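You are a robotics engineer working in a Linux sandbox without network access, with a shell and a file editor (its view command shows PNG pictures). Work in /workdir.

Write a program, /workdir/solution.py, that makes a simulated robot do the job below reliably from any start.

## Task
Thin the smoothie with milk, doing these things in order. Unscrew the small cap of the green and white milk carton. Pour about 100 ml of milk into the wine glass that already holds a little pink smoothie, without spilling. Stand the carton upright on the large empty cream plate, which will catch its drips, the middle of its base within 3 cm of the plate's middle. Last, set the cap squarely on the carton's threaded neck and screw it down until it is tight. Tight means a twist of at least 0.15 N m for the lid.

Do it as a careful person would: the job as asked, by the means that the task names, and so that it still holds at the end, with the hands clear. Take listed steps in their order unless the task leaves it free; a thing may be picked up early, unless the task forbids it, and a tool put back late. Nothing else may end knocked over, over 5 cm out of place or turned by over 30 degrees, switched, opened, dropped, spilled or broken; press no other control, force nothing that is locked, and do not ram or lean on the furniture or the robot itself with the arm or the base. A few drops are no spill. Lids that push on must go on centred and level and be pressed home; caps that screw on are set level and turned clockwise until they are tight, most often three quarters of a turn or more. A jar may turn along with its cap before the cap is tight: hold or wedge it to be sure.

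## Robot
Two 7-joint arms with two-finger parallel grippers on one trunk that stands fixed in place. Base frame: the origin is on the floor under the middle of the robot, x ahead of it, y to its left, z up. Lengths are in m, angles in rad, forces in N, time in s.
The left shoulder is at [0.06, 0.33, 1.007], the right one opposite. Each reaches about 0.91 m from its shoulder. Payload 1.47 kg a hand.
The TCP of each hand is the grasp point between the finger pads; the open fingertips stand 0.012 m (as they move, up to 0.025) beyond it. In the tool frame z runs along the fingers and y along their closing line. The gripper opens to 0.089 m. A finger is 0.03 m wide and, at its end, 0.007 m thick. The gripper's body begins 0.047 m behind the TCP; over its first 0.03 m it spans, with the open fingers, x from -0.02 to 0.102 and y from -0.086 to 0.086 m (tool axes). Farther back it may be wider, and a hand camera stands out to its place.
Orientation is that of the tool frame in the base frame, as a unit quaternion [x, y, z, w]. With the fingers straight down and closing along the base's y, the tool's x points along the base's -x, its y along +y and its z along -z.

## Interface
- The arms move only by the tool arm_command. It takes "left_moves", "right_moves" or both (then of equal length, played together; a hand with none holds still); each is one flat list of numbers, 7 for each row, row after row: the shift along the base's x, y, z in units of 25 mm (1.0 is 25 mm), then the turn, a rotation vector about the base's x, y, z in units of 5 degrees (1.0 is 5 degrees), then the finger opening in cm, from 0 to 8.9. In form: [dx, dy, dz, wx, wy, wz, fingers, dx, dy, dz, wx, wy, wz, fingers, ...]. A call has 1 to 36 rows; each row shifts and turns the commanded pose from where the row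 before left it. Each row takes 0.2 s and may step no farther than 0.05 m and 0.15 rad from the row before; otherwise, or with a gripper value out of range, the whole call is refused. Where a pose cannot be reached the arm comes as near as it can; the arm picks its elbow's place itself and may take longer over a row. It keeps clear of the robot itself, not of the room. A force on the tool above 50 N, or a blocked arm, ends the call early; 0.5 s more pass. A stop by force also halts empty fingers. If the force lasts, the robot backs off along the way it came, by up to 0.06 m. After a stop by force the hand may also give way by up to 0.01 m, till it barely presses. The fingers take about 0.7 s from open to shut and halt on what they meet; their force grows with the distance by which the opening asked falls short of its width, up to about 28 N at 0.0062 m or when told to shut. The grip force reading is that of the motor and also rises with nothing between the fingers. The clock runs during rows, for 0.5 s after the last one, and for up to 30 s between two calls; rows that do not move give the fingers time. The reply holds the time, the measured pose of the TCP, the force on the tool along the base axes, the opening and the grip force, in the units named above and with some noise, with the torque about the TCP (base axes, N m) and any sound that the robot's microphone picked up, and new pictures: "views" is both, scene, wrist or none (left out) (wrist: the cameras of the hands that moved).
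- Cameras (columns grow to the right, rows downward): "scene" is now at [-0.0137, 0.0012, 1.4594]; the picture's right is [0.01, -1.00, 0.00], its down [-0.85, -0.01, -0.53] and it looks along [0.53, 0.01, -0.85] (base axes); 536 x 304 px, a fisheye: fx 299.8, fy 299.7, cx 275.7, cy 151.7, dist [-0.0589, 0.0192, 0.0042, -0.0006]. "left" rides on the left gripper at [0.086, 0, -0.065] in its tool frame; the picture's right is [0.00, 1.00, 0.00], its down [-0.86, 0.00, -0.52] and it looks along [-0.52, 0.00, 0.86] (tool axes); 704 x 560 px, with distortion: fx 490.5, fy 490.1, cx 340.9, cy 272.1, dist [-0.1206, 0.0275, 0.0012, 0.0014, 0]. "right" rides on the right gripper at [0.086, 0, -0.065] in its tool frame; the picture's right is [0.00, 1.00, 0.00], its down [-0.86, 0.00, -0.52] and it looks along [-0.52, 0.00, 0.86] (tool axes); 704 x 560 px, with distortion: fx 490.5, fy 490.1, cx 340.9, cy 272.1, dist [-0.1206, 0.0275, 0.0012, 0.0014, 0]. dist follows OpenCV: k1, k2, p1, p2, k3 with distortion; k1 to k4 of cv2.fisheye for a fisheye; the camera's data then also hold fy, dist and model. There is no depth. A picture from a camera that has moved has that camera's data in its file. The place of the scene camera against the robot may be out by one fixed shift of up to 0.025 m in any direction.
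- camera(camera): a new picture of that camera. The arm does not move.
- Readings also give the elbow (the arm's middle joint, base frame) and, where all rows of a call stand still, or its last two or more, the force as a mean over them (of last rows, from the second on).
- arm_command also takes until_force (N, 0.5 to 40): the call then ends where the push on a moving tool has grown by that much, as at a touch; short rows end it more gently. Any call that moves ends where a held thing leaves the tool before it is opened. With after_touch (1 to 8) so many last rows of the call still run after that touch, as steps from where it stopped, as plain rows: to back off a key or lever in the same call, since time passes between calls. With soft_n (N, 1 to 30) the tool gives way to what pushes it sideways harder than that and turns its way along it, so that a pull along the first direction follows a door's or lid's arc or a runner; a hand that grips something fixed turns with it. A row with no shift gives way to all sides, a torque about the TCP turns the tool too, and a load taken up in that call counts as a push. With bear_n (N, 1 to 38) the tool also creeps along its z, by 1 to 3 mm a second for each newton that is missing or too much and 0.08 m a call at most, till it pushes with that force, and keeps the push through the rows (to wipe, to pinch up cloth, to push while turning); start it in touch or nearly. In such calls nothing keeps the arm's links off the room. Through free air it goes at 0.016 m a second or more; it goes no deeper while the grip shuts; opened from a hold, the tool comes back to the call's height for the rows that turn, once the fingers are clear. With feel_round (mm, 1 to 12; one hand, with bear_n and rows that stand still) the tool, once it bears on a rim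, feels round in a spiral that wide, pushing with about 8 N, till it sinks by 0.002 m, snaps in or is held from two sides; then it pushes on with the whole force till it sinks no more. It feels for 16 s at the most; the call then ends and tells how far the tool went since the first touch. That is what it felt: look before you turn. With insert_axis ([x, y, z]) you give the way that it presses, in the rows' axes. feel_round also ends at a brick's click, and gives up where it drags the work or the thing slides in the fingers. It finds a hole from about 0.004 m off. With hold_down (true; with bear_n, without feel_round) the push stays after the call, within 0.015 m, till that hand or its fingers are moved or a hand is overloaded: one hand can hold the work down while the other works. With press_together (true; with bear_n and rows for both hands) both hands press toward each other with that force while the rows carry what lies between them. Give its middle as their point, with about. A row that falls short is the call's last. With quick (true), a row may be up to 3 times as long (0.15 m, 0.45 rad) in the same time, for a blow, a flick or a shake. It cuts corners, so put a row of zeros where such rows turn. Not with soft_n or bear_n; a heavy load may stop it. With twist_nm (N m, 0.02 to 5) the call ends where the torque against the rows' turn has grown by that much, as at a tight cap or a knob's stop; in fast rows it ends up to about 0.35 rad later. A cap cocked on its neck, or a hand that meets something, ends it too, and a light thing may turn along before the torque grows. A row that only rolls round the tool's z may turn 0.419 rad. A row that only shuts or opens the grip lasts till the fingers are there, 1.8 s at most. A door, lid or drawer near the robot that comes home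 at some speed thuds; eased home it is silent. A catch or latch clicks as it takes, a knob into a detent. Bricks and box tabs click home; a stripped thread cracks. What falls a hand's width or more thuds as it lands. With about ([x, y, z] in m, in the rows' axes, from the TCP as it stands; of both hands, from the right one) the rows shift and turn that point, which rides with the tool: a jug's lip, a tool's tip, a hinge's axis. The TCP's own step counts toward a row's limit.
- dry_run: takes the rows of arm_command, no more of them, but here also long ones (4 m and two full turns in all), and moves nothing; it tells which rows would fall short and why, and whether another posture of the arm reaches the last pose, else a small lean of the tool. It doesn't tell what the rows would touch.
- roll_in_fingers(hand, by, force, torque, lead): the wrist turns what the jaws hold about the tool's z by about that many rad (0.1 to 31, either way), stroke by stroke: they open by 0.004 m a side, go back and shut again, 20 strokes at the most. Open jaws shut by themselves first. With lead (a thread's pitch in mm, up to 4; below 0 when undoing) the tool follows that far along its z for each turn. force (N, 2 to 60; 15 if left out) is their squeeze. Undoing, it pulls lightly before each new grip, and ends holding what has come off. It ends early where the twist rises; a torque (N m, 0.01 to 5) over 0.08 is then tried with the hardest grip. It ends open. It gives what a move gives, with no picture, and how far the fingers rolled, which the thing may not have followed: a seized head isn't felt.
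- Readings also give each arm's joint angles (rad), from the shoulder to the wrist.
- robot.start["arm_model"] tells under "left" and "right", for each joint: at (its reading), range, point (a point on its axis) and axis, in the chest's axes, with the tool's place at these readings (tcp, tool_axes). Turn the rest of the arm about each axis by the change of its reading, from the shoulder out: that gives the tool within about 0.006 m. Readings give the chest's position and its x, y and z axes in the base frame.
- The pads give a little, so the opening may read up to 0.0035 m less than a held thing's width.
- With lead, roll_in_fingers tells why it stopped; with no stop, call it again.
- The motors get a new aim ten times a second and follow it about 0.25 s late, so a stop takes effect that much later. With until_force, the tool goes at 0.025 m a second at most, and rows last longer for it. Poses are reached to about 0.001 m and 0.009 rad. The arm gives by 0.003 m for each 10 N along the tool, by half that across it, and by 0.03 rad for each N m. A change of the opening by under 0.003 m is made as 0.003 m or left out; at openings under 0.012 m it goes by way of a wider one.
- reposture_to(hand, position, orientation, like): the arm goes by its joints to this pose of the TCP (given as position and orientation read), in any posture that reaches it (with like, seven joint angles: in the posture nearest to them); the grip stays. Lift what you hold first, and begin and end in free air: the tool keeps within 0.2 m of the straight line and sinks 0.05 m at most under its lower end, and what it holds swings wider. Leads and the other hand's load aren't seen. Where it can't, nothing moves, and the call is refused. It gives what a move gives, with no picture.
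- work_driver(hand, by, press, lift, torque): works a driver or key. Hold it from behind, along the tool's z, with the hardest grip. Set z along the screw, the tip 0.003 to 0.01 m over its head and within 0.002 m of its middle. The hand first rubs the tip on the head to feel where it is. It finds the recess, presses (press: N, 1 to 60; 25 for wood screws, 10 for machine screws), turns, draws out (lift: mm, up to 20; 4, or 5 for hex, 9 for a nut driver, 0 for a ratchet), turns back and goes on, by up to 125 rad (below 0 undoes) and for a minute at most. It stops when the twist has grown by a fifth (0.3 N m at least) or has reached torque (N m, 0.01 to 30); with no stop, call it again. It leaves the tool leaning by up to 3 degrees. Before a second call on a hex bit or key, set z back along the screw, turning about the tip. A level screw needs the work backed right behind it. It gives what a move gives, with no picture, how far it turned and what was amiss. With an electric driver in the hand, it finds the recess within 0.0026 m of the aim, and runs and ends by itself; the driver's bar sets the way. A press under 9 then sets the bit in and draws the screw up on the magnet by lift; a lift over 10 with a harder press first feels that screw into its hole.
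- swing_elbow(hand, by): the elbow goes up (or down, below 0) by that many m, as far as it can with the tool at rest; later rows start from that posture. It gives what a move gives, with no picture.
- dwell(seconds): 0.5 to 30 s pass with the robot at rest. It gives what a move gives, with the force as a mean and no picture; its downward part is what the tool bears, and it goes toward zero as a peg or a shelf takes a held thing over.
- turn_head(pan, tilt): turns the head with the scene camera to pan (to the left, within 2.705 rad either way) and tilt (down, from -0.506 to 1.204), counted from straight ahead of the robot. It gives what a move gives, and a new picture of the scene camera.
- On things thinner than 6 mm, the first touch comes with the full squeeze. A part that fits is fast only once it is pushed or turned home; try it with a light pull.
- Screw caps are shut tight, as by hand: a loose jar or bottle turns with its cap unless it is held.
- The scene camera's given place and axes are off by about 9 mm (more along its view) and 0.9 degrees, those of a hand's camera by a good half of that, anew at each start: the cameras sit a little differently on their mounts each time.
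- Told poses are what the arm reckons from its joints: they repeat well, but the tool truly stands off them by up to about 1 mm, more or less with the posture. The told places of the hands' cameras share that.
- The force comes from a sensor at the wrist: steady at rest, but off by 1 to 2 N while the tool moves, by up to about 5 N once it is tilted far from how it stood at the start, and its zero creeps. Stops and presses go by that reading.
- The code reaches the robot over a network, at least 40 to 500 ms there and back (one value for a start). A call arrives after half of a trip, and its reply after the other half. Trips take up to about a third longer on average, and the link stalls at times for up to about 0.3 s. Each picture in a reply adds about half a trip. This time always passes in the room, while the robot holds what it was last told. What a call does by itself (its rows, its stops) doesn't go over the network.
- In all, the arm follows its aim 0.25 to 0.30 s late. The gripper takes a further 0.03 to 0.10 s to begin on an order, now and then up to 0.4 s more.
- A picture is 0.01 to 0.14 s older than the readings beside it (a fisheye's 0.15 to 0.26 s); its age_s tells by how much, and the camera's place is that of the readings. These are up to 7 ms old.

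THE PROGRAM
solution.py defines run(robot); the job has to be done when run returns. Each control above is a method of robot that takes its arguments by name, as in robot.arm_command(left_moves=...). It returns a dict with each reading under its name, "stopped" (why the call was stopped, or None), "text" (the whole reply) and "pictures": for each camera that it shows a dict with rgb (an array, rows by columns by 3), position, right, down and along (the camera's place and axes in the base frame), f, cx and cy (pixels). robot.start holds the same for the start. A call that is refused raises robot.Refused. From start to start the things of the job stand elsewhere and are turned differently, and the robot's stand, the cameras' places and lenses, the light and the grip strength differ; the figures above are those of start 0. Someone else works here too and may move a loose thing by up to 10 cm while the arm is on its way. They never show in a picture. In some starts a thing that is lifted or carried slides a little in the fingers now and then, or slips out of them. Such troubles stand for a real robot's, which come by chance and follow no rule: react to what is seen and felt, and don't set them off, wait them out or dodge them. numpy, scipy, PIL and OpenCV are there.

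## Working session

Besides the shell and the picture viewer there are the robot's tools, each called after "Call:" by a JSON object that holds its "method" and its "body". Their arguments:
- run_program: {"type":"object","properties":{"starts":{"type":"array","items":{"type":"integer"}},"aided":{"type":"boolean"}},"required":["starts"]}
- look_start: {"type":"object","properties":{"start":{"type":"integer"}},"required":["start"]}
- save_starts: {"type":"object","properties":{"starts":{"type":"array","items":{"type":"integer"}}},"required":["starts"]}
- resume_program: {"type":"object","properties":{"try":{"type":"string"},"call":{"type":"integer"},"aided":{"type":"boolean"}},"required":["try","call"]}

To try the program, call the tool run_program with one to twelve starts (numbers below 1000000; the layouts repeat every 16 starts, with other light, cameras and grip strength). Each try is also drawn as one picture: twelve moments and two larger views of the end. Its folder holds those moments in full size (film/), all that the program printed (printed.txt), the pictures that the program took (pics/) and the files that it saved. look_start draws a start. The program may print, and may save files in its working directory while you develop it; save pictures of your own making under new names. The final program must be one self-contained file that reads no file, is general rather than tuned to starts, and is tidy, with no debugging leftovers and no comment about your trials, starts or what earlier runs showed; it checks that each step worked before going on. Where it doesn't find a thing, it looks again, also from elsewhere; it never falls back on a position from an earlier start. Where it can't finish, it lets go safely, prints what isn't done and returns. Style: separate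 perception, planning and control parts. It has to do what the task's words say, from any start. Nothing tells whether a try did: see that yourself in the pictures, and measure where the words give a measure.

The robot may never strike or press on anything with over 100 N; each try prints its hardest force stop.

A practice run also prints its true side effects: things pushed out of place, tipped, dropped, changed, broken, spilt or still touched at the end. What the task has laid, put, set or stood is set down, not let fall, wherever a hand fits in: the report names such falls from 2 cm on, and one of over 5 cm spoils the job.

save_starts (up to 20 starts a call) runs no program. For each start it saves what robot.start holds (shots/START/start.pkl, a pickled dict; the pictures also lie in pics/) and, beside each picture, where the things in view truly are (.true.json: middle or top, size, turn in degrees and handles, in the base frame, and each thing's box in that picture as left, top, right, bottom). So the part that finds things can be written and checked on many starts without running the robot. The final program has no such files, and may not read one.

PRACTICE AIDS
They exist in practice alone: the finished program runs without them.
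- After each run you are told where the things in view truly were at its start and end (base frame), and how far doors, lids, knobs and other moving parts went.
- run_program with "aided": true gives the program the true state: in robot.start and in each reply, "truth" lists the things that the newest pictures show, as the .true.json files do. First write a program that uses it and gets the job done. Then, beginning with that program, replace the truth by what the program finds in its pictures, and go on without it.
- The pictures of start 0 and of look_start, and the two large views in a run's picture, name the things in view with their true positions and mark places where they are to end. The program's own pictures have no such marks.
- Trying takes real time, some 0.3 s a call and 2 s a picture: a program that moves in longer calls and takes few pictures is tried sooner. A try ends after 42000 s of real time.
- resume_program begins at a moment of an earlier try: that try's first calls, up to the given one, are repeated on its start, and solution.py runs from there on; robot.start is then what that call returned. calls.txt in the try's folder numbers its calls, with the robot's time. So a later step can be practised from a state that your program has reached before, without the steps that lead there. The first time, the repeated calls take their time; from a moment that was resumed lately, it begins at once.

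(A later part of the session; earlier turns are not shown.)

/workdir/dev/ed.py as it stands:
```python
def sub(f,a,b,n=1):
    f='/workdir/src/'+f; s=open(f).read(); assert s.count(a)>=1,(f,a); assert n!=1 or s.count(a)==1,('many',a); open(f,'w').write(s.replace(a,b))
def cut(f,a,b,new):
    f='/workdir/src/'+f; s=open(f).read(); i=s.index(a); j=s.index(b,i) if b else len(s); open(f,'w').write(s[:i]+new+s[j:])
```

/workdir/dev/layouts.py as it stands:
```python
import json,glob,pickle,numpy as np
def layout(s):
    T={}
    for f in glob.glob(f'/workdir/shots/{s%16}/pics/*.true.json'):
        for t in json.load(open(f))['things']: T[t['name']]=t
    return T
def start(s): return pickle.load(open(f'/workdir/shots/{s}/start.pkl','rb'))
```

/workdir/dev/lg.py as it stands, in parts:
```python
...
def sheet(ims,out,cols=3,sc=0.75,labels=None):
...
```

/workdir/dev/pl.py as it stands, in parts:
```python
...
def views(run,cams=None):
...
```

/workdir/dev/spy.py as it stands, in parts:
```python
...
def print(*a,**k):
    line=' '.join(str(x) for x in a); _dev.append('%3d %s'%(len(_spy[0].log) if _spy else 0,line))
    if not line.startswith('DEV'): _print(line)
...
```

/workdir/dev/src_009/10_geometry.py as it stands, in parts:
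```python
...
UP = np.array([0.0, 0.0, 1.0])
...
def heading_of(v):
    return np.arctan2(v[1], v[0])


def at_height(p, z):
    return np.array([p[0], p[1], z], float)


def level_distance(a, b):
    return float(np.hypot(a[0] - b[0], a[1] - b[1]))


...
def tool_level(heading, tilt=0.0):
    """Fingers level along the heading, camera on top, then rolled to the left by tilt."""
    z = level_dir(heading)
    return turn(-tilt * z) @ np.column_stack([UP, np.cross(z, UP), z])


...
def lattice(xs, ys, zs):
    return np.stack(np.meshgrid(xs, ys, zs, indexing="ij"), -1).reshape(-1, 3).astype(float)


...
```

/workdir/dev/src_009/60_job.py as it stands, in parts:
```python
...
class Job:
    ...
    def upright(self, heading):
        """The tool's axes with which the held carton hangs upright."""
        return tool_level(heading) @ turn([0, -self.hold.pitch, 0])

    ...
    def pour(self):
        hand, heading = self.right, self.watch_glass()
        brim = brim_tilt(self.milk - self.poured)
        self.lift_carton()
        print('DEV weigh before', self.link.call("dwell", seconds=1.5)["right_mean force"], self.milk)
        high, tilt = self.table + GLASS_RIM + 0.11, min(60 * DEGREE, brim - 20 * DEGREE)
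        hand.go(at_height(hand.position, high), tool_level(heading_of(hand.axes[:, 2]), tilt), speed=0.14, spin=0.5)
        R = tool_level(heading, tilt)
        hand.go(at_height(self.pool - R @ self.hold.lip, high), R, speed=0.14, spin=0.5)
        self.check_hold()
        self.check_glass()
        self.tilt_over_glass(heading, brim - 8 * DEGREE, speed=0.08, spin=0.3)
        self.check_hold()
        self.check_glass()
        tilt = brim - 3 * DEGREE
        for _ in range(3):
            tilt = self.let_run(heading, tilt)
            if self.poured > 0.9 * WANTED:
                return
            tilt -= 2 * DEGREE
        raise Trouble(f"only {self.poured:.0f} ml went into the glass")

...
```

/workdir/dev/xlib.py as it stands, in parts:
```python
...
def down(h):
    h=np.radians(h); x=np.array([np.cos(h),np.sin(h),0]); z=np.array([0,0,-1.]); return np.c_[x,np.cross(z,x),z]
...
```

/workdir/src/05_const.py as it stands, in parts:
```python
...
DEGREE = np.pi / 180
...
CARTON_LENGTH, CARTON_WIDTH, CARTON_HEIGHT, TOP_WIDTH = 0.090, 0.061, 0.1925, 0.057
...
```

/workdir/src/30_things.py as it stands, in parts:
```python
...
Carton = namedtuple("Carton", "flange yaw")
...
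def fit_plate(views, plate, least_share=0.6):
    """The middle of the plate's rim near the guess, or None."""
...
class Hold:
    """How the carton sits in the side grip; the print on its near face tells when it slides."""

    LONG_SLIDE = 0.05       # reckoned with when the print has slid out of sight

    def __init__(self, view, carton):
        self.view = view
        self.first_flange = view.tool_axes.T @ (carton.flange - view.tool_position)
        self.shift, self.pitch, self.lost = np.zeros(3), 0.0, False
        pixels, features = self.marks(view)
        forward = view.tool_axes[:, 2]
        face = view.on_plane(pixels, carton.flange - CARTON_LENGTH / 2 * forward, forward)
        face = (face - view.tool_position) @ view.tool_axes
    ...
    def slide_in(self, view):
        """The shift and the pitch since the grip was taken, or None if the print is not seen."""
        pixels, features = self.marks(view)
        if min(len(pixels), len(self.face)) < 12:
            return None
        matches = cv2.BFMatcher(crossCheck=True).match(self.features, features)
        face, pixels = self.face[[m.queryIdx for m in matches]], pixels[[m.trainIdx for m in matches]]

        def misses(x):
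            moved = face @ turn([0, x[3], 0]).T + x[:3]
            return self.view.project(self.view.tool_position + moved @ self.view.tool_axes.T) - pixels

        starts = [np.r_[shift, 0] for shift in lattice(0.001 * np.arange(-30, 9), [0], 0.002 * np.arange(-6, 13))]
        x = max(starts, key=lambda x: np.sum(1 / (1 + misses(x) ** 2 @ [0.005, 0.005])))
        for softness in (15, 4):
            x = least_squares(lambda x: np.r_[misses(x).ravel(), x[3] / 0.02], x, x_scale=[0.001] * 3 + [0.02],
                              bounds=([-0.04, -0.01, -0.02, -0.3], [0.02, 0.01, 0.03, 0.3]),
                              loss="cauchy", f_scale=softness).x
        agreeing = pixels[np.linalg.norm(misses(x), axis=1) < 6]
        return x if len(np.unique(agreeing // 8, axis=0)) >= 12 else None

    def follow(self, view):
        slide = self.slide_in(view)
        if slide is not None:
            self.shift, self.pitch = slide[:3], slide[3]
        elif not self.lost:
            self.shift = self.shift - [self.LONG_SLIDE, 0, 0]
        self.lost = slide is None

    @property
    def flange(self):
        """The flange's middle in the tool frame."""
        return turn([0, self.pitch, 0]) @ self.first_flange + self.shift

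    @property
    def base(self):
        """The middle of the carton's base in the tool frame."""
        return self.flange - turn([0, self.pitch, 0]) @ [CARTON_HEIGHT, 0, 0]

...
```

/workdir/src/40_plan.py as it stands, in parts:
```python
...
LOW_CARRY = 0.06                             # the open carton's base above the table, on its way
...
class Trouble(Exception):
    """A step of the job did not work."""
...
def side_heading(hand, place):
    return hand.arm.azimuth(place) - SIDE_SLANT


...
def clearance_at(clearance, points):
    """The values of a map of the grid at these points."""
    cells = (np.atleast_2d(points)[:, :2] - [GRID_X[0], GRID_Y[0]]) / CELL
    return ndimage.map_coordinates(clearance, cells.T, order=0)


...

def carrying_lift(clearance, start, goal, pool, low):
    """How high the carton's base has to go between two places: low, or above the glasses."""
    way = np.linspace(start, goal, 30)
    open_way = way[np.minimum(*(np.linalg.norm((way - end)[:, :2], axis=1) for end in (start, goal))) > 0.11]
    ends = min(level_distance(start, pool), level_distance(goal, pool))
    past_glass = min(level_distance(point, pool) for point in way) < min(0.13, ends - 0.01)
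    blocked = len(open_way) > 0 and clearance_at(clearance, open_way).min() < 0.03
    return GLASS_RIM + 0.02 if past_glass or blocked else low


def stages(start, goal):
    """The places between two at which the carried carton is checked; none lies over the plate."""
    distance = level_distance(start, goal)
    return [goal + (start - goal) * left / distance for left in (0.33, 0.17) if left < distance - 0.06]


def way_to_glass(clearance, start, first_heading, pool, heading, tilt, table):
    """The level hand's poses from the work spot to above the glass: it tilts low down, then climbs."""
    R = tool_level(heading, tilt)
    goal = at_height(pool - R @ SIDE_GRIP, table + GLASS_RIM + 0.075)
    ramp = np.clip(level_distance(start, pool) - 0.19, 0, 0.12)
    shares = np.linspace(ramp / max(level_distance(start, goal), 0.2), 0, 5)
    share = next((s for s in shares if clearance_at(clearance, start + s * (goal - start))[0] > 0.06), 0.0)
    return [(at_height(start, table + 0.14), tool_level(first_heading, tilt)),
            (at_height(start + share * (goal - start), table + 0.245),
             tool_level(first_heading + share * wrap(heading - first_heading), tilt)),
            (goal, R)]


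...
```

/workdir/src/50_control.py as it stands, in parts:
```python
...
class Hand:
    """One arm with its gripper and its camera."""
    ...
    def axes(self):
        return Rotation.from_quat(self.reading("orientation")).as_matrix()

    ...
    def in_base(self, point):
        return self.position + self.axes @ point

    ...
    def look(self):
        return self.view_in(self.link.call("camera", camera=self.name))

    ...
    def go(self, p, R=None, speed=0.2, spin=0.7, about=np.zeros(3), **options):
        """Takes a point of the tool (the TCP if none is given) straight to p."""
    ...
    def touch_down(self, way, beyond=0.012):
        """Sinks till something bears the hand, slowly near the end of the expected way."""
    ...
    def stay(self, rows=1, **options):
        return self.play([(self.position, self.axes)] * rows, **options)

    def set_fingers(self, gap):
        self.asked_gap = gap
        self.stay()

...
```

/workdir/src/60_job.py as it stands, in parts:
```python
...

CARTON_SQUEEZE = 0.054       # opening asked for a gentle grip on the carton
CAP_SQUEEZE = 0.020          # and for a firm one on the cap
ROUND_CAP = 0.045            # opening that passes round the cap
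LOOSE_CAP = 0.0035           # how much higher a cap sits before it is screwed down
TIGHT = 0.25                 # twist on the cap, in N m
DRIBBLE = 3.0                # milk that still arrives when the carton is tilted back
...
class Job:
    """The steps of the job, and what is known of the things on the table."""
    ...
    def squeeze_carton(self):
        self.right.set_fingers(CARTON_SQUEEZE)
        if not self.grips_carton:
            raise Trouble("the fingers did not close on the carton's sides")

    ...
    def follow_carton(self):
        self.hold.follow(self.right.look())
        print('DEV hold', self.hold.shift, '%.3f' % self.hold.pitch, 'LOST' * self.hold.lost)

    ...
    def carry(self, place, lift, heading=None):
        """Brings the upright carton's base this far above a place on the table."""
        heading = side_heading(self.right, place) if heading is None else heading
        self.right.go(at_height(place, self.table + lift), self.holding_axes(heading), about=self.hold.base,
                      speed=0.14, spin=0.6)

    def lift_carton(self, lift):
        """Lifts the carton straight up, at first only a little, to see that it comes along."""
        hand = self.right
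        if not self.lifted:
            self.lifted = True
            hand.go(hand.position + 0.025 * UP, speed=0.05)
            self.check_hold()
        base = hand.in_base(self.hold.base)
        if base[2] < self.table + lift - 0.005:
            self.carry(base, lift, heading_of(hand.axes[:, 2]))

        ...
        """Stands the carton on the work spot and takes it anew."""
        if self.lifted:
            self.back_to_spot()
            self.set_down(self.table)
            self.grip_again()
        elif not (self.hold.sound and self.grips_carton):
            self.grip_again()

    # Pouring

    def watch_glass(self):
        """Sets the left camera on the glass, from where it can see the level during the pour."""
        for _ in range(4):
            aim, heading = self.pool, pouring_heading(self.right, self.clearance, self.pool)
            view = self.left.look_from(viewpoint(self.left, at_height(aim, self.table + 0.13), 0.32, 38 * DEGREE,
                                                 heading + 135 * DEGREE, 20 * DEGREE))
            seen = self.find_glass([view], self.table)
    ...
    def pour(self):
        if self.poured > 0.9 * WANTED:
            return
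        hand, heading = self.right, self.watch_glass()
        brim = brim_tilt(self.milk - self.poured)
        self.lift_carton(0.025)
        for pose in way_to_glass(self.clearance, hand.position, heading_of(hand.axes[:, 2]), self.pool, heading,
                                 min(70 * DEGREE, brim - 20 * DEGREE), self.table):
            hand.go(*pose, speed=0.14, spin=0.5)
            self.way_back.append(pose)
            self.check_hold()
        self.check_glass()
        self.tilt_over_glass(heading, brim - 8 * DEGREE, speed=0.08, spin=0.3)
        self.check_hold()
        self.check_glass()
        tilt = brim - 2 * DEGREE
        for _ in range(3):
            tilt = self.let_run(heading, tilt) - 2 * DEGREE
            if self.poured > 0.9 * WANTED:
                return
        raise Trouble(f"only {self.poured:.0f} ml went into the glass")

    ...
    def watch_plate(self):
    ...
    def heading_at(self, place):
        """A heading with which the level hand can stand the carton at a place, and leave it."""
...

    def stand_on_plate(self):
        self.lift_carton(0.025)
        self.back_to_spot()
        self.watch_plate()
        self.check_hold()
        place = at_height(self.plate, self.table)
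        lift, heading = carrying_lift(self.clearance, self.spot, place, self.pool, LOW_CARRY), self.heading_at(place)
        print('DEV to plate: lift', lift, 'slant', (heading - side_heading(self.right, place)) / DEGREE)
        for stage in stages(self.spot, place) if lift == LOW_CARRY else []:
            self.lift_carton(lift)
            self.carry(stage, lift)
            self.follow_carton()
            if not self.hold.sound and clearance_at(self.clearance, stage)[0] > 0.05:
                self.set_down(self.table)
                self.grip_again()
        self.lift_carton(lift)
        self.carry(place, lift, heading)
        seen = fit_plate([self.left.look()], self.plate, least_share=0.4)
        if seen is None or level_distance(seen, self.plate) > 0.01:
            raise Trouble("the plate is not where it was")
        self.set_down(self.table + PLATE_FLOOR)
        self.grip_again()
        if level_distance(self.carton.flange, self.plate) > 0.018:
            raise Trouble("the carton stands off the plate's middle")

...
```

View /workdir/v/a.png

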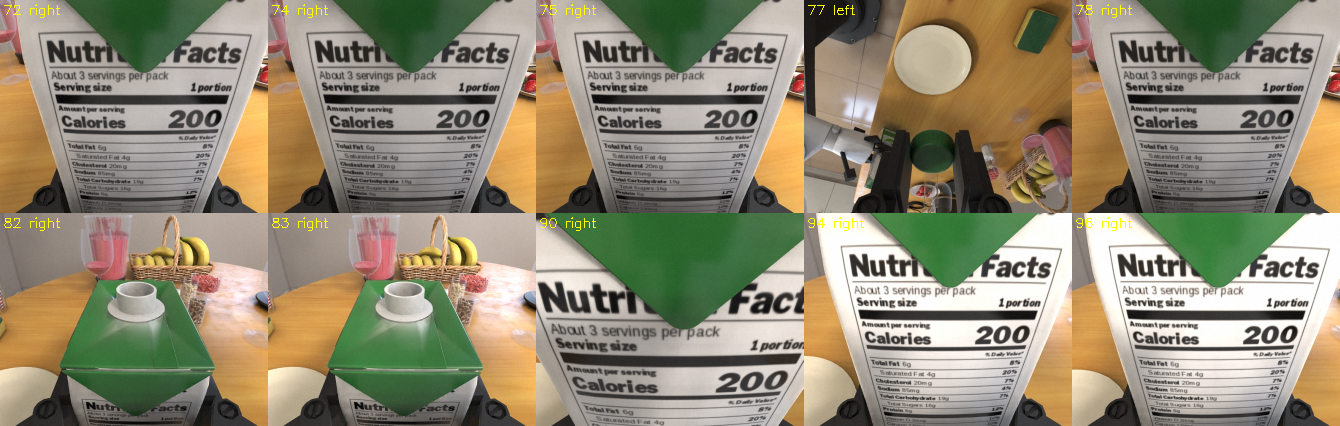

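```bash
cd /workdir/dev && python3 - <<'P'
from ed import *
f='30_things.py'
sub(f,'''    LONG_SLIDE = 0.05       # reckoned with when the print has slid out of sight
''','''    LONG_SLIDE = np.array([-0.06, 0.0, 0.0])     # reckoned with when the print has slid out of sight
''')
cut(f,'        starts = [np.r_','    @property\n    def flange','''        starts = [np.r_[shift, 0] for shift in lattice(0.001 * np.arange(-80, 9), [0], 0.002 * np.arange(-6, 13))]
        x = max(starts, key=lambda x: np.sum(1 / (1 + misses(x) ** 2 @ [0.005, 0.005])))
        for softness in (15, 4):
            fit = least_squares(lambda x: np.r_[misses(x).ravel(), x[3] / 0.02], x, x_scale=[0.001] * 3 + [0.02],
                                bounds=([-0.09, -0.01, -0.03, -0.3], [0.02, 0.01, 0.04, 0.3]),
                                loss="cauchy", f_scale=softness)
            x = fit.x
        agreeing = pixels[np.linalg.norm(misses(x), axis=1) < 6]
        return x if len(np.unique(agreeing // 8, axis=0)) >= 12 and not fit.active_mask.any() else None

    def follow(self, view):
        slide = self.slide_in(view)
        self.lost = slide is None
        self.shift, self.pitch = (self.LONG_SLIDE, 0.0) if self.lost else (slide[:3], slide[3])

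''')
P
cat > t10.py <<'P'
from pl import *
import time,sys
for run in sys.argv[1:]:
    V=[v for v in views(run) if v.cam=='right']
    k=max(i for i,v in enumerate(V) if v.tag.endswith('grip_from_side'))
    v=V[k]; H=Hold(v,Carton(v.tool_position+v.tool_axes@np.array([0.103,0,0.013 if run>'010' else 0.008]),0))
    out=[]
    for w in V[k+1:k+22]:
        t=time.time(); x=H.slide_in(w); t=time.time()-t
        out.append('None' if x is None else '.' if abs(x[0])<0.001 and abs(x[3])<0.01 else '[%.0f %.0f p%.0f]'%(x[0]*1e3,x[2]*1e3,x[3]*57.3))
    print(run,len(H.face),'%.2fs'%t,' '.join(out))
P
python3 t10.py 011_start16 009_start6 009_start7 011_start28 011_start30 010_start7
python3 - <<'P'
from pl import *
ims=[];lab=[]
for run,ks in (('009_start6',(0,2,3)),('009_start7',(0,3,4,5,6,7,8))):
    V=[v for v in views(run) if v.cam=='right']
    k=max(i for i,v in enumerate(V) if v.tag.endswith('grip_from_side'))
    for j in ks: ims.append(V[k+j].raw); lab.append(f'{run} {j} '+V[k+j].tag[-20:])
sheet(ims,'/workdir/v/a.png',5,0.38,lab)
P
```

```text
011_start16 797 0.30s . [-6 -1 p2] [-6 -1 p2] [-6 -1 p2] [-6 -1 p2] [-11 -1 p3] [-16 -1 p4] [-16 -1 p4] [-16 -1 p4] . . . . None None . . . [-4 -1 p2] .
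009_start6 793 0.26s . None None None
009_start7 728 0.19s . [-8 -2 p6] None None [-0 1 p-1] [-1 -0 p-1] [-5 1 p5] [-6 0 p5] [-5 1 p5] [-1 0 p-1] [-1 1 p-1] [-8 0 p4] [-8 1 p4] [-8 0 p4] [-8 0 p4] [-10 1 p9] None
011_start28 681 0.24s [-26 0 p-1] [-26 0 p-1] [-26 1 p-1] [-2 2 p-0] [-2 2 p-0] [-2 2 p-0] [-2 2 p-0] [-2 1 p-0] [-2 2 p-0] [-2 1 p-0] [-5 2 p-0] [-5 1 p-0] [-2 1 p0]
011_start30 790 0.27s [-25 -1 p-0] [-25 -1 p-0] [-25 -1 p-0] . . [-2 0 p1] [-6 -0 p1] [-11 -1 p2] [-11 -1 p2] [-11 -1 p2] [-11 -1 p2] [-11 -1 p2] .
010_start7 729 0.22s [-22 2 p-0] [-22 2 p-0] [-22 2 p-0] [-1 -0 p-1] [-1 0 p-1] [-5 1 p1] [-5 1 p1] [-5 1 p1] [-5 1 p1] [-7 0 p1] [-7 0 p1] [-8 0 p1] [-8 0 p1] .
```

View /workdir/v/a.png

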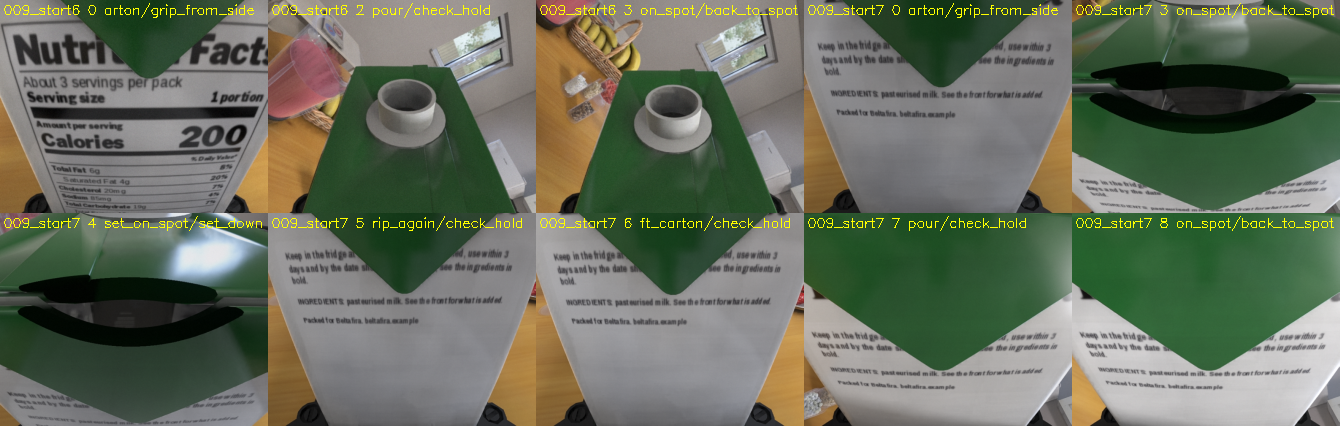

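```bash
cd /workdir/dev && python3 - <<'P'
from ed import *
f='60_job.py'
cut(f,'    def lift_carton','    # Pouring','''    def raise_to(self, lift):
        """Brings the hanging carton straight up, if its base is less than this far above the table."""
        base = self.right.in_base(self.hold.base)
        if base[2] < self.table + lift - 0.006:
            self.carry(base, lift, heading_of(self.right.axes[:, 2]))

    def lift_carton(self):
        """Lifts the standing carton straight up; if it does not come along, it is gripped anew."""
        floor = self.carton.flange[2] - CARTON_HEIGHT
        for _ in range(4):
            self.lifted = True
            self.right.go(self.right.position + (self.table + LOW_CARRY - floor) * UP, speed=0.06)
            self.follow_carton()
            if self.hold.sound:
                return
            print("The carton slid in the fingers; it is gripped anew.")
            self.set_down(floor)
            self.grip_again()
        raise Trouble("the carton keeps slipping")

    def back_to_spot(self):
        """Brings the lifted carton from wherever it is to above the work spot, upright."""
        hand = self.right
        while self.way_back:
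            hand.go(*self.way_back[-1], speed=0.14, spin=0.5)
            self.way_back.pop()
        self.follow_carton()
        base = hand.in_base(self.hold.base)
        if hand.axes[2, 0] < 0.9:
            self.carry(self.spot, LOW_CARRY)
        elif level_distance(base, self.spot) > 0.04:
            lift = carrying_lift(self.clearance, base, self.spot, self.pool)
            self.raise_to(lift)
            self.carry(self.spot, lift)

    def set_down(self, floor):
        """Lowers the carton by feel, and opens the fingers so that it stands by itself."""
        hand = self.right
        self.follow_carton()
        hand.touch_down(max(0.0, hand.in_base(self.hold.base)[2] - floor), beyond=0.07)
        print('DEV set down', hand.in_base(self.hold.base))
        self.lifted = False
        self.carton = Carton(at_height(hand.in_base(self.hold.base), floor + CARTON_HEIGHT),
                             heading_of(hand.axes[:, 2]))
        hand.set_fingers(ROUND_CARTON)

    def grip_again(self):
        """Takes the standing carton as it was first taken, edging up to where the camera shows it."""
        hand, R = self.right, tool_level(self.carton.yaw)
        if hand.asked_gap != ROUND_CARTON:
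            hand.set_fingers(ROUND_CARTON)
        for _ in range(6):
            too_far = max(0.0, (self.carton.flange - hand.position) @ R[:, 2] - self.hold.first_flange[2] - 0.01)
            hand.go(self.carton.flange - too_far * R[:, 2], R, about=self.hold.first_flange, speed=0.06)
            self.locate_in_hand()
            if np.linalg.norm(self.hold.shift) < 0.005:
                self.squeeze_carton()
                self.locate_in_hand()
                return
        raise Trouble("the carton could not be gripped anew")

    def locate_in_hand(self):
        """Tells the standing carton's place by the right camera; out of sight, it lies farther on."""
        self.follow_carton()
        flange = self.hold.first_flange + [0, 0, 0.01] if self.hold.lost else self.hold.flange
        self.carton = self.carton._replace(flange=at_height(self.right.in_base(flange), self.carton.flange[2]))

    def rest_carton(self):
        """Stands the carton on the work spot and takes it anew."""
        if self.lifted:
            self.back_to_spot()
            self.set_down(self.table)
        self.grip_again()

''')
sub(f,'''CAP_SQUEEZE = 0.020 ''','''ROUND_CARTON = 0.075         # opening that lets the carton stand free
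CAP_SQUEEZE = 0.020 ''')
sub(f,'''CARTON_SQUEEZE = 0.054       # opening asked for a gentle grip on the carton
ROUND_CARTON = 0.075         # opening that lets the carton stand free
CAP_SQUEEZE = 0.020          # and for a firm one on the cap
ROUND_CAP = 0.045            # opening that passes round the cap
''','''CARTON_SQUEEZE = 0.054       # opening asked for a gentle grip on the carton
CAP_SQUEEZE = 0.020          # and for a firm one on the cap
ROUND_CARTON = 0.075         # opening that passes round the carton
ROUND_CAP = 0.045            # and round the cap
''')
sub(f,"        self.lift_carton(0.025)\n        for pose","        self.lift_carton()\n        for pose")
cut(f,'    def stand_on_plate','        seen = fit_plate([self.left.look()], self.plate','''    def stand_on_plate(self):
        if not self.lifted:
            self.lift_carton()
        self.back_to_spot()
        self.watch_plate()
        place = at_height(self.plate, self.table)
        lift, heading = carrying_lift(self.clearance, self.spot, place, self.pool), self.heading_at(place)
        print('DEV to plate: lift', lift, 'slant', (heading - side_heading(self.right, place)) / DEGREE)
        stops = [self.spot, *(stages(self.clearance, self.spot, place) if lift == LOW_CARRY else []), place]
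        for stop in stops[1:]:
            self.follow_carton()
            if not self.hold.sound:
                print("The carton slid in the fingers; it is gripped anew.")
                self.set_down(self.table)
                self.grip_again()
                self.lift_carton()
            self.raise_to(lift)
            self.carry(stop, lift, heading if stop is place else None)
''')
sub(f,'''        stops = [self.spot, *(stages(self.clearance, self.spot, place) if lift == LOW_CARRY else []), place]
        for stop in stops[1:]:
''','''        for stop in [*(stages(self.clearance, self.spot, place) if lift == LOW_CARRY else []), place]:
''')
f='40_plan.py'
sub(f,'def carrying_lift(clearance, start, goal, pool, low):','def carrying_lift(clearance, start, goal, pool, low=LOW_CARRY):')
cut(f,'def stages','def way_to_glass','''def stages(clearance, start, plate):
    """Places on the way to the plate at which the carton is checked, and may be set down."""
    distance = level_distance(start, plate)
    places = [plate + (start - plate) * rest / distance for rest in (0.33, 0.17) if rest < distance - 0.06]
    return [place for place in places if clearance_at(clearance, place)[0] > 0.05]


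''')
sub(f,'''    return [(at_height(start, table + 0.14), tool''','''    return [(start, tool''')
sub(f,"it tilts low down, then climbs","it tilts in place, then climbs")
P
cat > inject.py <<'P'

# practice only: lets the carton or the cap go at chosen moments
import os as _os
def _slip(hand,gap):
    keep=hand.asked_gap; hand.asked_gap=gap; hand.stay(); hand.asked_gap=keep; hand.stay()
_mode=[None]; _count={}
def _once(key,n=1):
    _count[key]=_count.get(key,0)+1; return _count[key]==n
_survey=Job.survey
def _s(self):
    _survey(self); P=self.plate; _mode[0]=MODES.get(min(MODES,key=lambda k:np.hypot(k[0]-P[0],k[1]-P[1])+np.hypot(k[2]-self.pool[0],k[3]-self.pool[1]))); print('MODE',_mode[0])
Job.survey=_s
MODES={(0.42,0.20,0.58,-0.14):'cap10',(0.53,0.34,0.71,-0.01):'cap25',(0.50,0.06,0.77,-0.08):'cap40',(0.46,0.35,0.81,0.04):'stage',
       (0.48,0.09,0.77,0.20):'plate',(0.43,0.22,0.76,0.18):'lift',(0.49,0.26,0.65,0.06):'aim',(0.51,0.06,0.76,-0.07):'giveup',
       (0.49,0.01,0.78,0.06):'cap20',(0.47,0.24,0.66,0.09):'loose',(0.52,0.18,0.79,0.14):'glass',(0.51,0.27,0.81,0.10):'platemoved'}
_go=Hand.go
def _g(self,p,*a,**k):
    m=_mode[0] or ''; who=_sys._getframe(1).f_code.co_name
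    if m.startswith('cap') and who=='unscrew' and _once('cap'):
        _go(self,self.position+0.001*int(m[3:])*UP,speed=0.05); self.asked_gap=0.034; self.stay(); self.asked_gap=CAP_SQUEEZE; self.stay()
    _go(self,p,*a,**k)
    if m=='lift' and who=='lift_carton' and _once('lift'): _slip(self,0.064)
Hand.go=_g
_carry=Job.carry
def _c(self,place,lift,heading=None):
    _carry(self,place,lift,heading); who=_sys._getframe(1).f_code.co_name
    if who=='stand_on_plate' and (_mode[0]=='stage' or _mode[0]=='plate' and heading is not None) and _once('carry'): _slip(self.right,0.064)
    if who=='stand_on_plate' and _mode[0]=='platemoved' and heading is not None and _once('pm'): self.plate=self.plate+[0.05,-0.06,0]
Job.carry=_c
_exp=Job.expect_carton
def _e(self,seen,aim,leeway):
    _exp(self,seen,aim,leeway)
    if _mode[0]=='aim' and _sys._getframe(1).f_code.co_name=='seat_cap' and _once('aim'): self.carton=self.carton._replace(flange=self.carton.flange+0.0075*self.left.axes[:,0])
Job.expect_carton=_e
_cg=Job.check_glass
def _k(self):
    if _mode[0]=='giveup': raise Trouble('practice')
    if _mode[0]=='glass' and _once('glass',2): self.pool=self.pool+[-0.06,0.06,0]
    _cg(self)
Job.check_glass=_k
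_roll=Hand.roll
def _r(self,**k):
    if _mode[0]=='loose' and k['by']==6 and _count.setdefault('l',0)<2: _count['l']+=1; k['by']=0.2
    return _roll(self,**k)
Hand.roll=_r
P
cd .. && ./build.sh dev/nopour.py dev/inject.py && cd dev && python3 mock.py 1 13 | cut -c1-150
```

```text
1 t 236 calls 84 pics 45 margins 0.15 0.38 near 0.05 cpu 1 
   DEV top slide 0.0 lift 0.035 spot [ 0.47 -0.11  0.76] milk 330.0 
   DEV to plate: lift 0.06 slant 3.000000000000001 
   NEAR finish/release_carton right 0.11 (np.int64(0), np.int64(10)) [0.416 0.418 1.206] [0.42  0.329 0.959]
13 t 231 calls 82 pics 43 margins 0.15 0.37 near 0.12 cpu 1 
   DEV top slide 0.0 lift 0.035 spot [ 0.47  -0.115  0.76 ] milk 330.0 
   DEV to plate: lift 0.06 slant 3.0
```

Call:
{"method": "run_program", "body": {"starts": [3,4,5,1,8,10,11,13,31,41,22,23]}}

```text
start 3: the program ran to its end; ended at 303 s after 111 calls; force stops 0; side effects: none; picture: runs/012_start3/film.png
truly, at the start (base frame, m): long life milk carton middle [0.48, -0.292, 0.861], turned 31.0 degrees; wine glass middle [0.584, -0.141, 0.86], turned -75.0 degrees; side plate middle [0.424, 0.205, 0.77], turned -77.0 degrees; lid middle [0.48, -0.292, 0.961], turned 31.0 degrees
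truly, at the end (base frame, m): long life milk carton middle [0.425, 0.204, 0.868], turned 21.0 degrees; wine glass middle [0.584, -0.141, 0.86], turned -75.0 degrees; side plate middle [0.424, 0.205, 0.77], turned -77.0 degrees; lid middle [0.425, 0.204, 0.967], turned -103.0 degrees; sponge middle [0.605, 0.275, 0.776]; paper straw middle [0.695, 0.335, 0.868], turned 145.0 degrees; paper straw middle [0.722, 0.286, 0.868], turned -84.0 degrees; paper straw middle [0.702, 0.341, 0.868], turned 134.0 degrees; paper straw middle [0.735, 0.29, 0.868], turned -50.0 degrees; paper straw middle [0.742, 0.296, 0.868], turned -37.0 degrees; paper straw middle [0.747, 0.303, 0.868], turned -26.0 degrees; glass of straws middle [0.719, 0.316, 0.835], turned -90.0 degrees; paper straw middle [0.75, 0.312, 0.868], turned -14.0 degrees; paper straw middle [0.742, 0.337, 0.868], turned 48.0 degrees; paper straw middle [0.748, 0.326, 0.868], turned 15.0 degrees
MODE cap10
Trying again: the cap is not in the hand.
Done: about 99 ml poured, the carton stands on the plate, and its cap is tight.

start 4: the program ran to its end; ended at 301 s after 113 calls; force stops 0; side effects: none; picture: runs/012_start4/film.png
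truly, at the start (base frame, m): long life milk carton middle [0.585, -0.069, 0.861], turned 151.0 degrees; wine glass middle [0.71, -0.006, 0.86], turned -135.0 degrees; side plate middle [0.528, 0.343, 0.77], turned 88.0 degrees; lid middle [0.585, -0.069, 0.961], turned 151.0 degrees
truly, at the end (base frame, m): long life milk carton middle [0.527, 0.342, 0.868], turned -161.0 degrees; wine glass middle [0.71, -0.006, 0.86], turned -135.0 degrees; side plate middle [0.528, 0.343, 0.77], turned 88.0 degrees; lid middle [0.527, 0.342, 0.967], turned 108.0 degrees; sponge middle [0.705, 0.325, 0.776]; paper straw middle [0.795, 0.385, 0.868], turned 145.0 degrees; paper straw middle [0.802, 0.391, 0.868], turned 134.0 degrees; paper straw middle [0.822, 0.336, 0.868], turned -84.0 degrees; paper straw middle [0.835, 0.339, 0.868], turned -50.0 degrees; paper straw middle [0.842, 0.346, 0.868], turned -37.0 degrees; paper straw middle [0.842, 0.387, 0.868], turned 48.0 degrees; glass of straws middle [0.819, 0.366, 0.835], turned -90.0 degrees; paper straw middle [0.847, 0.353, 0.868], turned -26.0 degrees; paper straw middle [0.85, 0.362, 0.868], turned -14.0 degrees; paper straw middle [0.848, 0.376, 0.868], turned 15.0 degrees
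MODE cap25
Trying again: the cap is not in the hand.
Done: about 99 ml poured, the carton stands on the plate, and its cap is tight.

start 5: the program ran to its end; ended at 306 s after 109 calls; force stops 0; side effects: none; picture: runs/012_start5/film.png
truly, at the start (base frame, m): long life milk carton middle [0.433, -0.31, 0.861], turned 81.0 degrees; wine glass middle [0.771, -0.079, 0.86], turned -161.0 degrees; side plate middle [0.499, 0.056, 0.77], turned -49.0 degrees; lid middle [0.433, -0.31, 0.961], turned 81.0 degrees
truly, at the end (base frame, m): long life milk carton middle [0.5, 0.056, 0.868], turned -175.0 degrees; wine glass middle [0.771, -0.079, 0.86], turned -161.0 degrees; side plate middle [0.499, 0.056, 0.77], turned -49.0 degrees; lid middle [0.5, 0.056, 0.967], turned 76.0 degrees; sponge middle [0.605, 0.275, 0.776]; paper straw middle [0.722, 0.286, 0.868], turned -84.0 degrees; paper straw middle [0.735, 0.29, 0.868], turned -50.0 degrees; paper straw middle [0.695, 0.335, 0.868], turned 145.0 degrees; paper straw middle [0.742, 0.296, 0.868], turned -37.0 degrees; paper straw middle [0.702, 0.341, 0.868], turned 134.0 degrees; paper straw middle [0.747, 0.304, 0.868], turned -26.0 degrees; shot glass of chia seeds middle [0.679, -0.208, 0.798], turned -90.0 degrees; paper straw middle [0.75, 0.312, 0.868], turned -14.0 degrees; glass of straws middle [0.719, 0.316, 0.835], turned -90.0 degrees; paper straw middle [0.748, 0.326, 0.868], turned 15.0 degrees; paper straw middle [0.742, 0.337, 0.868], turned 48.0 degrees
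MODE cap40
Trying again: the cap is not in the hand.
Done: about 99 ml poured, the carton stands on the plate, and its cap is tight.

start 1: the program ran to its end; ended at 294 s after 111 calls; force stops 0; side effects: none; picture: runs/012_start1/film.png
truly, at the start (base frame, m): long life milk carton middle [0.518, -0.283, 0.861], turned 137.0 degrees; wine glass middle [0.813, 0.037, 0.86], turned 27.0 degrees; side plate middle [0.459, 0.347, 0.77], turned 8.0 degrees; lid middle [0.518, -0.283, 0.961], turned 137.0 degrees
truly, at the end (base frame, m): long life milk carton middle [0.461, 0.345, 0.868], turned -156.0 degrees; wine glass middle [0.813, 0.037, 0.86], turned 27.0 degrees; side plate middle [0.459, 0.347, 0.77], turned 8.0 degrees; lid middle [0.461, 0.345, 0.967], turned -78.0 degrees; sponge middle [0.655, 0.325, 0.776]; paper straw middle [0.745, 0.385, 0.868], turned 145.0 degrees; paper straw middle [0.752, 0.391, 0.868], turned 134.0 degrees; paper straw middle [0.772, 0.336, 0.868], turned -84.0 degrees; paper straw middle [0.785, 0.34, 0.868], turned -50.0 degrees; paper straw middle [0.792, 0.346, 0.868], turned -37.0 degrees; paper straw middle [0.792, 0.387, 0.868], turned 48.0 degrees; glass of straws middle [0.769, 0.366, 0.835], turned -90.0 degrees; paper straw middle [0.797, 0.353, 0.868], turned -26.0 degrees; paper straw middle [0.798, 0.376, 0.868], turned 15.0 degrees; paper straw middle [0.8, 0.362, 0.868], turned -14.0 degrees
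MODE stage
The carton slid in the fingers; it is gripped anew.
Done: about 99 ml poured, the carton stands on the plate, and its cap is tight.

start 8: the program ran to its end; ended at 238 s after 97 calls; force stops 0; side effects: none; picture: runs/012_start8/film.png
truly, at the start (base frame, m): long life milk carton middle [0.411, -0.163, 0.861], turned 128.0 degrees; wine glass middle [0.77, 0.199, 0.86], turned -86.0 degrees; side plate middle [0.481, 0.088, 0.77], turned 90.0 degrees; lid middle [0.411, -0.163, 0.961], turned 128.0 degrees
truly, at the end (base frame, m): long life milk carton middle [0.484, 0.089, 0.868], turned -171.0 degrees; wine glass middle [0.77, 0.199, 0.86], turned -86.0 degrees; side plate middle [0.481, 0.088, 0.77], turned 90.0 degrees; lid middle [0.484, 0.089, 0.967], turned -103.0 degrees; sponge middle [0.655, 0.325, 0.776]
MODE plate
Done: about 99 ml poured, the carton stands on the plate, and its cap is tight.

start 10: the program ran to its end; ended at 265 s after 110 calls; force stops 0; side effects: none; picture: runs/012_start10/film.png
truly, at the start (base frame, m): long life milk carton middle [0.551, -0.115, 0.861], turned 148.0 degrees; wine glass middle [0.762, 0.178, 0.86], turned -61.0 degrees; side plate middle [0.428, 0.224, 0.77], turned -168.0 degrees; lid middle [0.551, -0.115, 0.961], turned 148.0 degrees
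truly, at the end (base frame, m): long life milk carton middle [0.427, 0.223, 0.868], turned -159.0 degrees; wine glass middle [0.762, 0.178, 0.86], turned -61.0 degrees; side plate middle [0.428, 0.224, 0.77], turned -168.0 degrees; lid middle [0.427, 0.223, 0.967], turned -97.0 degrees; sponge middle [0.605, 0.325, 0.776]; paper straw middle [0.695, 0.385, 0.868], turned 145.0 degrees; paper straw middle [0.722, 0.336, 0.868], turned -84.0 degrees; paper straw middle [0.702, 0.391, 0.868], turned 134.0 degrees; paper straw middle [0.735, 0.34, 0.868], turned -50.0 degrees; paper straw middle [0.742, 0.346, 0.868], turned -37.0 degrees; paper straw middle [0.747, 0.354, 0.868], turned -26.0 degrees; glass of straws middle [0.719, 0.366, 0.835], turned -90.0 degrees; paper straw middle [0.75, 0.362, 0.868], turned -14.0 degrees; paper straw middle [0.742, 0.387, 0.868], turned 48.0 degrees; paper straw middle [0.748, 0.376, 0.868], turned 15.0 degrees
MODE lift
The carton slid in the fingers; it is gripped anew.
Done: about 99 ml poured, the carton stands on the plate, and its cap is tight.

start 11: the program ran to its end; ended at 310 s after 116 calls; force stops 0; side effects: none; picture: runs/012_start11/film.png
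truly, at the start (base frame, m): long life milk carton middle [0.526, 0.074, 0.861], turned -56.0 degrees; wine glass middle [0.648, 0.056, 0.86], turned -8.0 degrees; side plate middle [0.488, 0.257, 0.77], turned -100.0 degrees; lid middle [0.526, 0.074, 0.961], turned -56.0 degrees
truly, at the end (base frame, m): long life milk carton middle [0.487, 0.257, 0.868], turned 19.0 degrees; wine glass middle [0.648, 0.056, 0.86], turned -8.0 degrees; side plate middle [0.488, 0.257, 0.77], turned -100.0 degrees; lid middle [0.487, 0.257, 0.967], turned 90.0 degrees; sponge middle [0.655, 0.325, 0.776]; paper straw middle [0.745, 0.385, 0.868], turned 145.0 degrees; paper straw middle [0.772, 0.336, 0.868], turned -84.0 degrees; paper straw middle [0.752, 0.391, 0.868], turned 134.0 degrees; paper straw middle [0.785, 0.34, 0.868], turned -50.0 degrees; paper straw middle [0.792, 0.346, 0.868], turned -37.0 degrees; paper straw middle [0.797, 0.353, 0.868], turned -26.0 degrees; glass of straws middle [0.769, 0.366, 0.835], turned -90.0 degrees; paper straw middle [0.8, 0.362, 0.868], turned -14.0 degrees; paper straw middle [0.792, 0.387, 0.868], turned 48.0 degrees; paper straw middle [0.798, 0.376, 0.868], turned 15.0 degrees
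MODE aim
Trying again: the cap did not go over the neck.
Done: about 99 ml poured, the carton stands on the plate, and its cap is tight.

start 13: the program ran to its end; ended at 367 s after 182 calls; force stops 0; side effects: none; picture: runs/012_start13/film.png
truly, at the start (base frame, m): long life milk carton middle [0.554, -0.149, 0.861], turned 82.0 degrees; wine glass middle [0.755, -0.072, 0.86], turned -116.0 degrees; side plate middle [0.508, 0.057, 0.77], turned 144.0 degrees; lid middle [0.554, -0.149, 0.961], turned 82.0 degrees
truly, at the end (base frame, m): long life milk carton middle [0.47, -0.11, 0.861], turned 170.0 degrees; wine glass middle [0.755, -0.072, 0.86], turned -116.0 degrees; side plate middle [0.508, 0.057, 0.77], turned 144.0 degrees; lid middle [0.42, 0.195, 0.765], turned 129.0 degrees; sponge middle [0.655, 0.275, 0.776]; wine glass middle [0.675, -0.345, 0.86], turned -90.0 degrees; shot glass of chia seeds middle [0.728, -0.208, 0.798], turned -90.0 degrees
MODE giveup
Trying again: practice.
Trying again: practice.
Trying again: practice.
Trying again: practice.
Trying again: practice.
Stopped: practice. Not done: pour the milk, stand the carton on the plate, screw the cap down, check the carton with the hands clear.

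start 31: the program ran to its end; ended at 340 s after 108 calls; force stops 0; side effects: none; picture: runs/012_start31/film.png
truly, at the start (base frame, m): long life milk carton middle [0.568, -0.404, 0.861], turned 84.0 degrees; wine glass middle [0.784, 0.063, 0.86], turned 169.0 degrees; side plate middle [0.487, 0.013, 0.77], turned 114.0 degrees
truly, at the end (base frame, m): long life milk carton middle [0.488, 0.012, 0.868], turned -177.0 degrees; wine glass middle [0.784, 0.063, 0.86], turned 169.0 degrees; side plate middle [0.487, 0.013, 0.77], turned 114.0 degrees; lid middle [0.488, 0.012, 0.967], turned 66.0 degrees; sponge middle [0.655, 0.275, 0.776]
MODE cap20
Trying again: the cap is not in the hand.
Done: about 99 ml poured, the carton stands on the plate, and its cap is tight.

start 41: the program ran to its end; ended at 318 s after 121 calls; force stops 0; side effects: none; picture: runs/012_start41/film.png
truly, at the start (base frame, m): long life milk carton middle [0.45, -0.225, 0.861], turned 50.0 degrees; wine glass middle [0.656, 0.091, 0.86], turned -152.0 degrees; side plate middle [0.472, 0.24, 0.77], turned -98.0 degrees; lid middle [0.45, -0.225, 0.961], turned 50.0 degrees
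truly, at the end (base frame, m): long life milk carton middle [0.473, 0.239, 0.868], turned 19.0 degrees; wine glass middle [0.656, 0.091, 0.86], turned -152.0 degrees; side plate middle [0.472, 0.24, 0.77], turned -98.0 degrees; lid middle [0.473, 0.239, 0.967], turned 86.0 degrees; sponge middle [0.655, 0.325, 0.776]; paper straw middle [0.745, 0.385, 0.868], turned 145.0 degrees; paper straw middle [0.772, 0.336, 0.868], turned -84.0 degrees; paper straw middle [0.752, 0.391, 0.868], turned 134.0 degrees; paper straw middle [0.785, 0.34, 0.868], turned -50.0 degrees; paper straw middle [0.792, 0.346, 0.868], turned -37.0 degrees; paper straw middle [0.797, 0.354, 0.868], turned -26.0 degrees; glass of straws middle [0.769, 0.366, 0.835], turned -90.0 degrees; paper straw middle [0.8, 0.362, 0.868], turned -14.0 degrees; paper straw middle [0.792, 0.387, 0.868], turned 48.0 degrees; paper straw middle [0.798, 0.376, 0.868], turned 15.0 degrees
MODE loose
Trying again: the cap is not screwed down.
Done: about 99 ml poured, the carton stands on the plate, and its cap is tight.

start 22: the program ran to its end; ended at 298 s after 126 calls; force stops 0; side effects: none; picture: runs/012_start22/film.png
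truly, at the start (base frame, m): long life milk carton middle [0.603, -0.206, 0.861], turned 178.0 degrees; wine glass middle [0.793, 0.138, 0.86], turned 0.0 degrees; side plate middle [0.52, 0.177, 0.77], turned 116.0 degrees; lid middle [0.603, -0.206, 0.961], turned 178.0 degrees
truly, at the end (base frame, m): long life milk carton middle [0.521, 0.177, 0.868], turned -168.0 degrees; wine glass middle [0.793, 0.138, 0.86], turned 0.0 degrees; side plate middle [0.52, 0.177, 0.77], turned 116.0 degrees; lid middle [0.521, 0.177, 0.967], turned -97.0 degrees; sponge middle [0.705, 0.275, 0.776]; paper straw middle [0.795, 0.335, 0.868], turned 145.0 degrees; paper straw middle [0.822, 0.286, 0.868], turned -84.0 degrees; paper straw middle [0.802, 0.341, 0.868], turned 134.0 degrees; paper straw middle [0.835, 0.289, 0.868], turned -50.0 degrees; paper straw middle [0.842, 0.296, 0.868], turned -37.0 degrees; paper straw middle [0.847, 0.303, 0.868], turned -26.0 degrees; glass of straws middle [0.819, 0.316, 0.835], turned -90.0 degrees; paper straw middle [0.85, 0.312, 0.868], turned -14.0 degrees; paper straw middle [0.842, 0.337, 0.868], turned 48.0 degrees; paper straw middle [0.848, 0.326, 0.868], turned 15.0 degrees
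MODE glass
Trying again: the glass is not where it was.
Done: about 99 ml poured, the carton stands on the plate, and its cap is tight.

start 23: the program ran to its end; ended at 276 s after 121 calls; force stops 0; side effects: none; picture: runs/012_start23/film.png
truly, at the start (base frame, m): long life milk carton middle [0.481, -0.241, 0.861], turned -74.0 degrees; wine glass middle [0.811, 0.104, 0.86], turned -124.0 degrees; side plate middle [0.508, 0.267, 0.77], turned 166.0 degrees; lid middle [0.481, -0.241, 0.961], turned -74.0 degrees
truly, at the end (base frame, m): long life milk carton middle [0.507, 0.266, 0.868], turned 17.0 degrees; wine glass middle [0.811, 0.104, 0.86], turned -124.0 degrees; side plate middle [0.508, 0.267, 0.77], turned 166.0 degrees; lid middle [0.507, 0.266, 0.967], turned 91.0 degrees; sponge middle [0.705, 0.375, 0.776]; paper straw middle [0.795, 0.435, 0.868], turned 145.0 degrees; paper straw middle [0.822, 0.386, 0.868], turned -84.0 degrees; paper straw middle [0.802, 0.441, 0.868], turned 134.0 degrees; paper straw middle [0.835, 0.39, 0.868], turned -50.0 degrees; paper straw middle [0.842, 0.396, 0.868], turned -37.0 degrees
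MODE platemoved
Trying again: the plate is not where it was.
Done: about 99 ml poured, the carton stands on the plate, and its cap is tight.
```

```bash
cd /workdir/dev; python3 dv.py 012 | cut -c1-600
```

```text
1 @2:MODE stage top+1 milk272 z-0.1/-1.4 @69:hold(-60, 0, 0)LOST @69:The carton slid in the fingers; it is gripped anew. down-1 @75:hold(-2, -1, 0) @77:hold(-1, 1, 0) down5 tch(6.1) seat(-5.6,1.6,1.9) lift2.9
3 @2:MODE cap10 top+0 milk381 z-0.1/-0.3 @43:Trying again: the cap is not in the hand. z-0.2/-0.1 down6 tch(2.3) seat(-0.5,-1.1,-1.9) lift3.4
4 @2:MODE cap25 top+1 milk391 z0.1/-0.4 @43:Trying again: the cap is not in the hand. z-0.1/0.1 down6 tch(-2.7) seat(0.2,0.6,-2.9) lift2.9
5 @2:MODE cap40 top+1 milk391 z-1.0/-1.6 @43:Trying again: the cap is not in the hand. z-0.9/-1.0 @58:hold(0, -1, -1) down4 @87:hold(0, 1, 1) tch(3.2) seat(4.8,3.7,-0.5) lift2.7
8 @2:MODE plate top+1 milk342 z-0.2/0.4 @70:hold(-60, 0, 0)LOST down-1 @75:hold(1, 2, 0) tch(-1.4) seat(-0.0,-0.5,-1.5) lift2.4
10 @2:MODE lift top+0 milk361 z0.1/-0.4 @46:hold(-60, 0, 0)LOST @46:The carton slid in the fingers; it is gripped anew. down-1 @52:hold(1, 5, 1) @54:hold(-1, 4, 0) down6 @87:hold(0, 1, 1) tch(-0.4) seat(-4.5,4.2,-0.0) lift3.1
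11 @2:MODE aim top+0 milk322 z0.7/0.5 down7 @74:hold(2, 2, 2) @76:hold(0, 0, 0) tch(4.1) seat(0.9,0.3,4.0) tch(4.1) seat(-0.8,3.2,4.0) tch(4.1) seat(2.9,-12.6,4.3) @94:Trying again: the cap did not go over the neck. tch(-0.8) seat(-1.0,0.3,-1.5) lift2.6
13 @2:MODE giveup top+0 milk322 z0.1/-0.3 @50:Trying again: practice. down-0 @73:Trying again: practice. down0 @96:Trying again: practice. down1 @119:Trying again: practice. down0 @142:Trying again: practice. down0 @165:Stopped: practice. Not done: pour the milk, stand the carton on the pl down0
22 @2:MODE glass top-0 milk302 z0.6/0.4 glass moved 0.020 @54:Trying again: the glass is not where it was. down1 @65:hold(2, 0, 1) @67:hold(0, 0, 0) down7 tch(-0.3) seat(0.5,0.0,-0.3) lift2.9
23 @2:MODE platemoved top+1 milk322 z-0.3/-0.7 @69:Trying again: the plate is not where it was. down-1 @77:hold(1, 2, 2) @79:hold(0, 0, 0) down5 @98:hold(1, 1, 2) @100:hold(-1, 0, 0) tch(-1.0) seat(0.1,0.4,-1.2) lift2.9
31 @2:MODE cap20 top+0 milk361 z-0.2/0.3 @43:Trying again: the cap is not in the hand. z-0.1/-0.2 glass moved 0.019 @58:hold(1, -1, 0) down7 tch(0.8) seat(0.2,-0.3,0.4) lift2.7
41 @2:MODE loose top+1 milk342 z0.6/0.7 down7 @75:hold(1, 2, 2) @77:hold(0, 0, 0) tch(0.6) seat(-1.4,1.1,0.6) lift5.0 LOOSE @93:Trying again: the cap is not screwed down. tch(-0.5) seat(0.3,0.8,-0.7) lift3.1
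```

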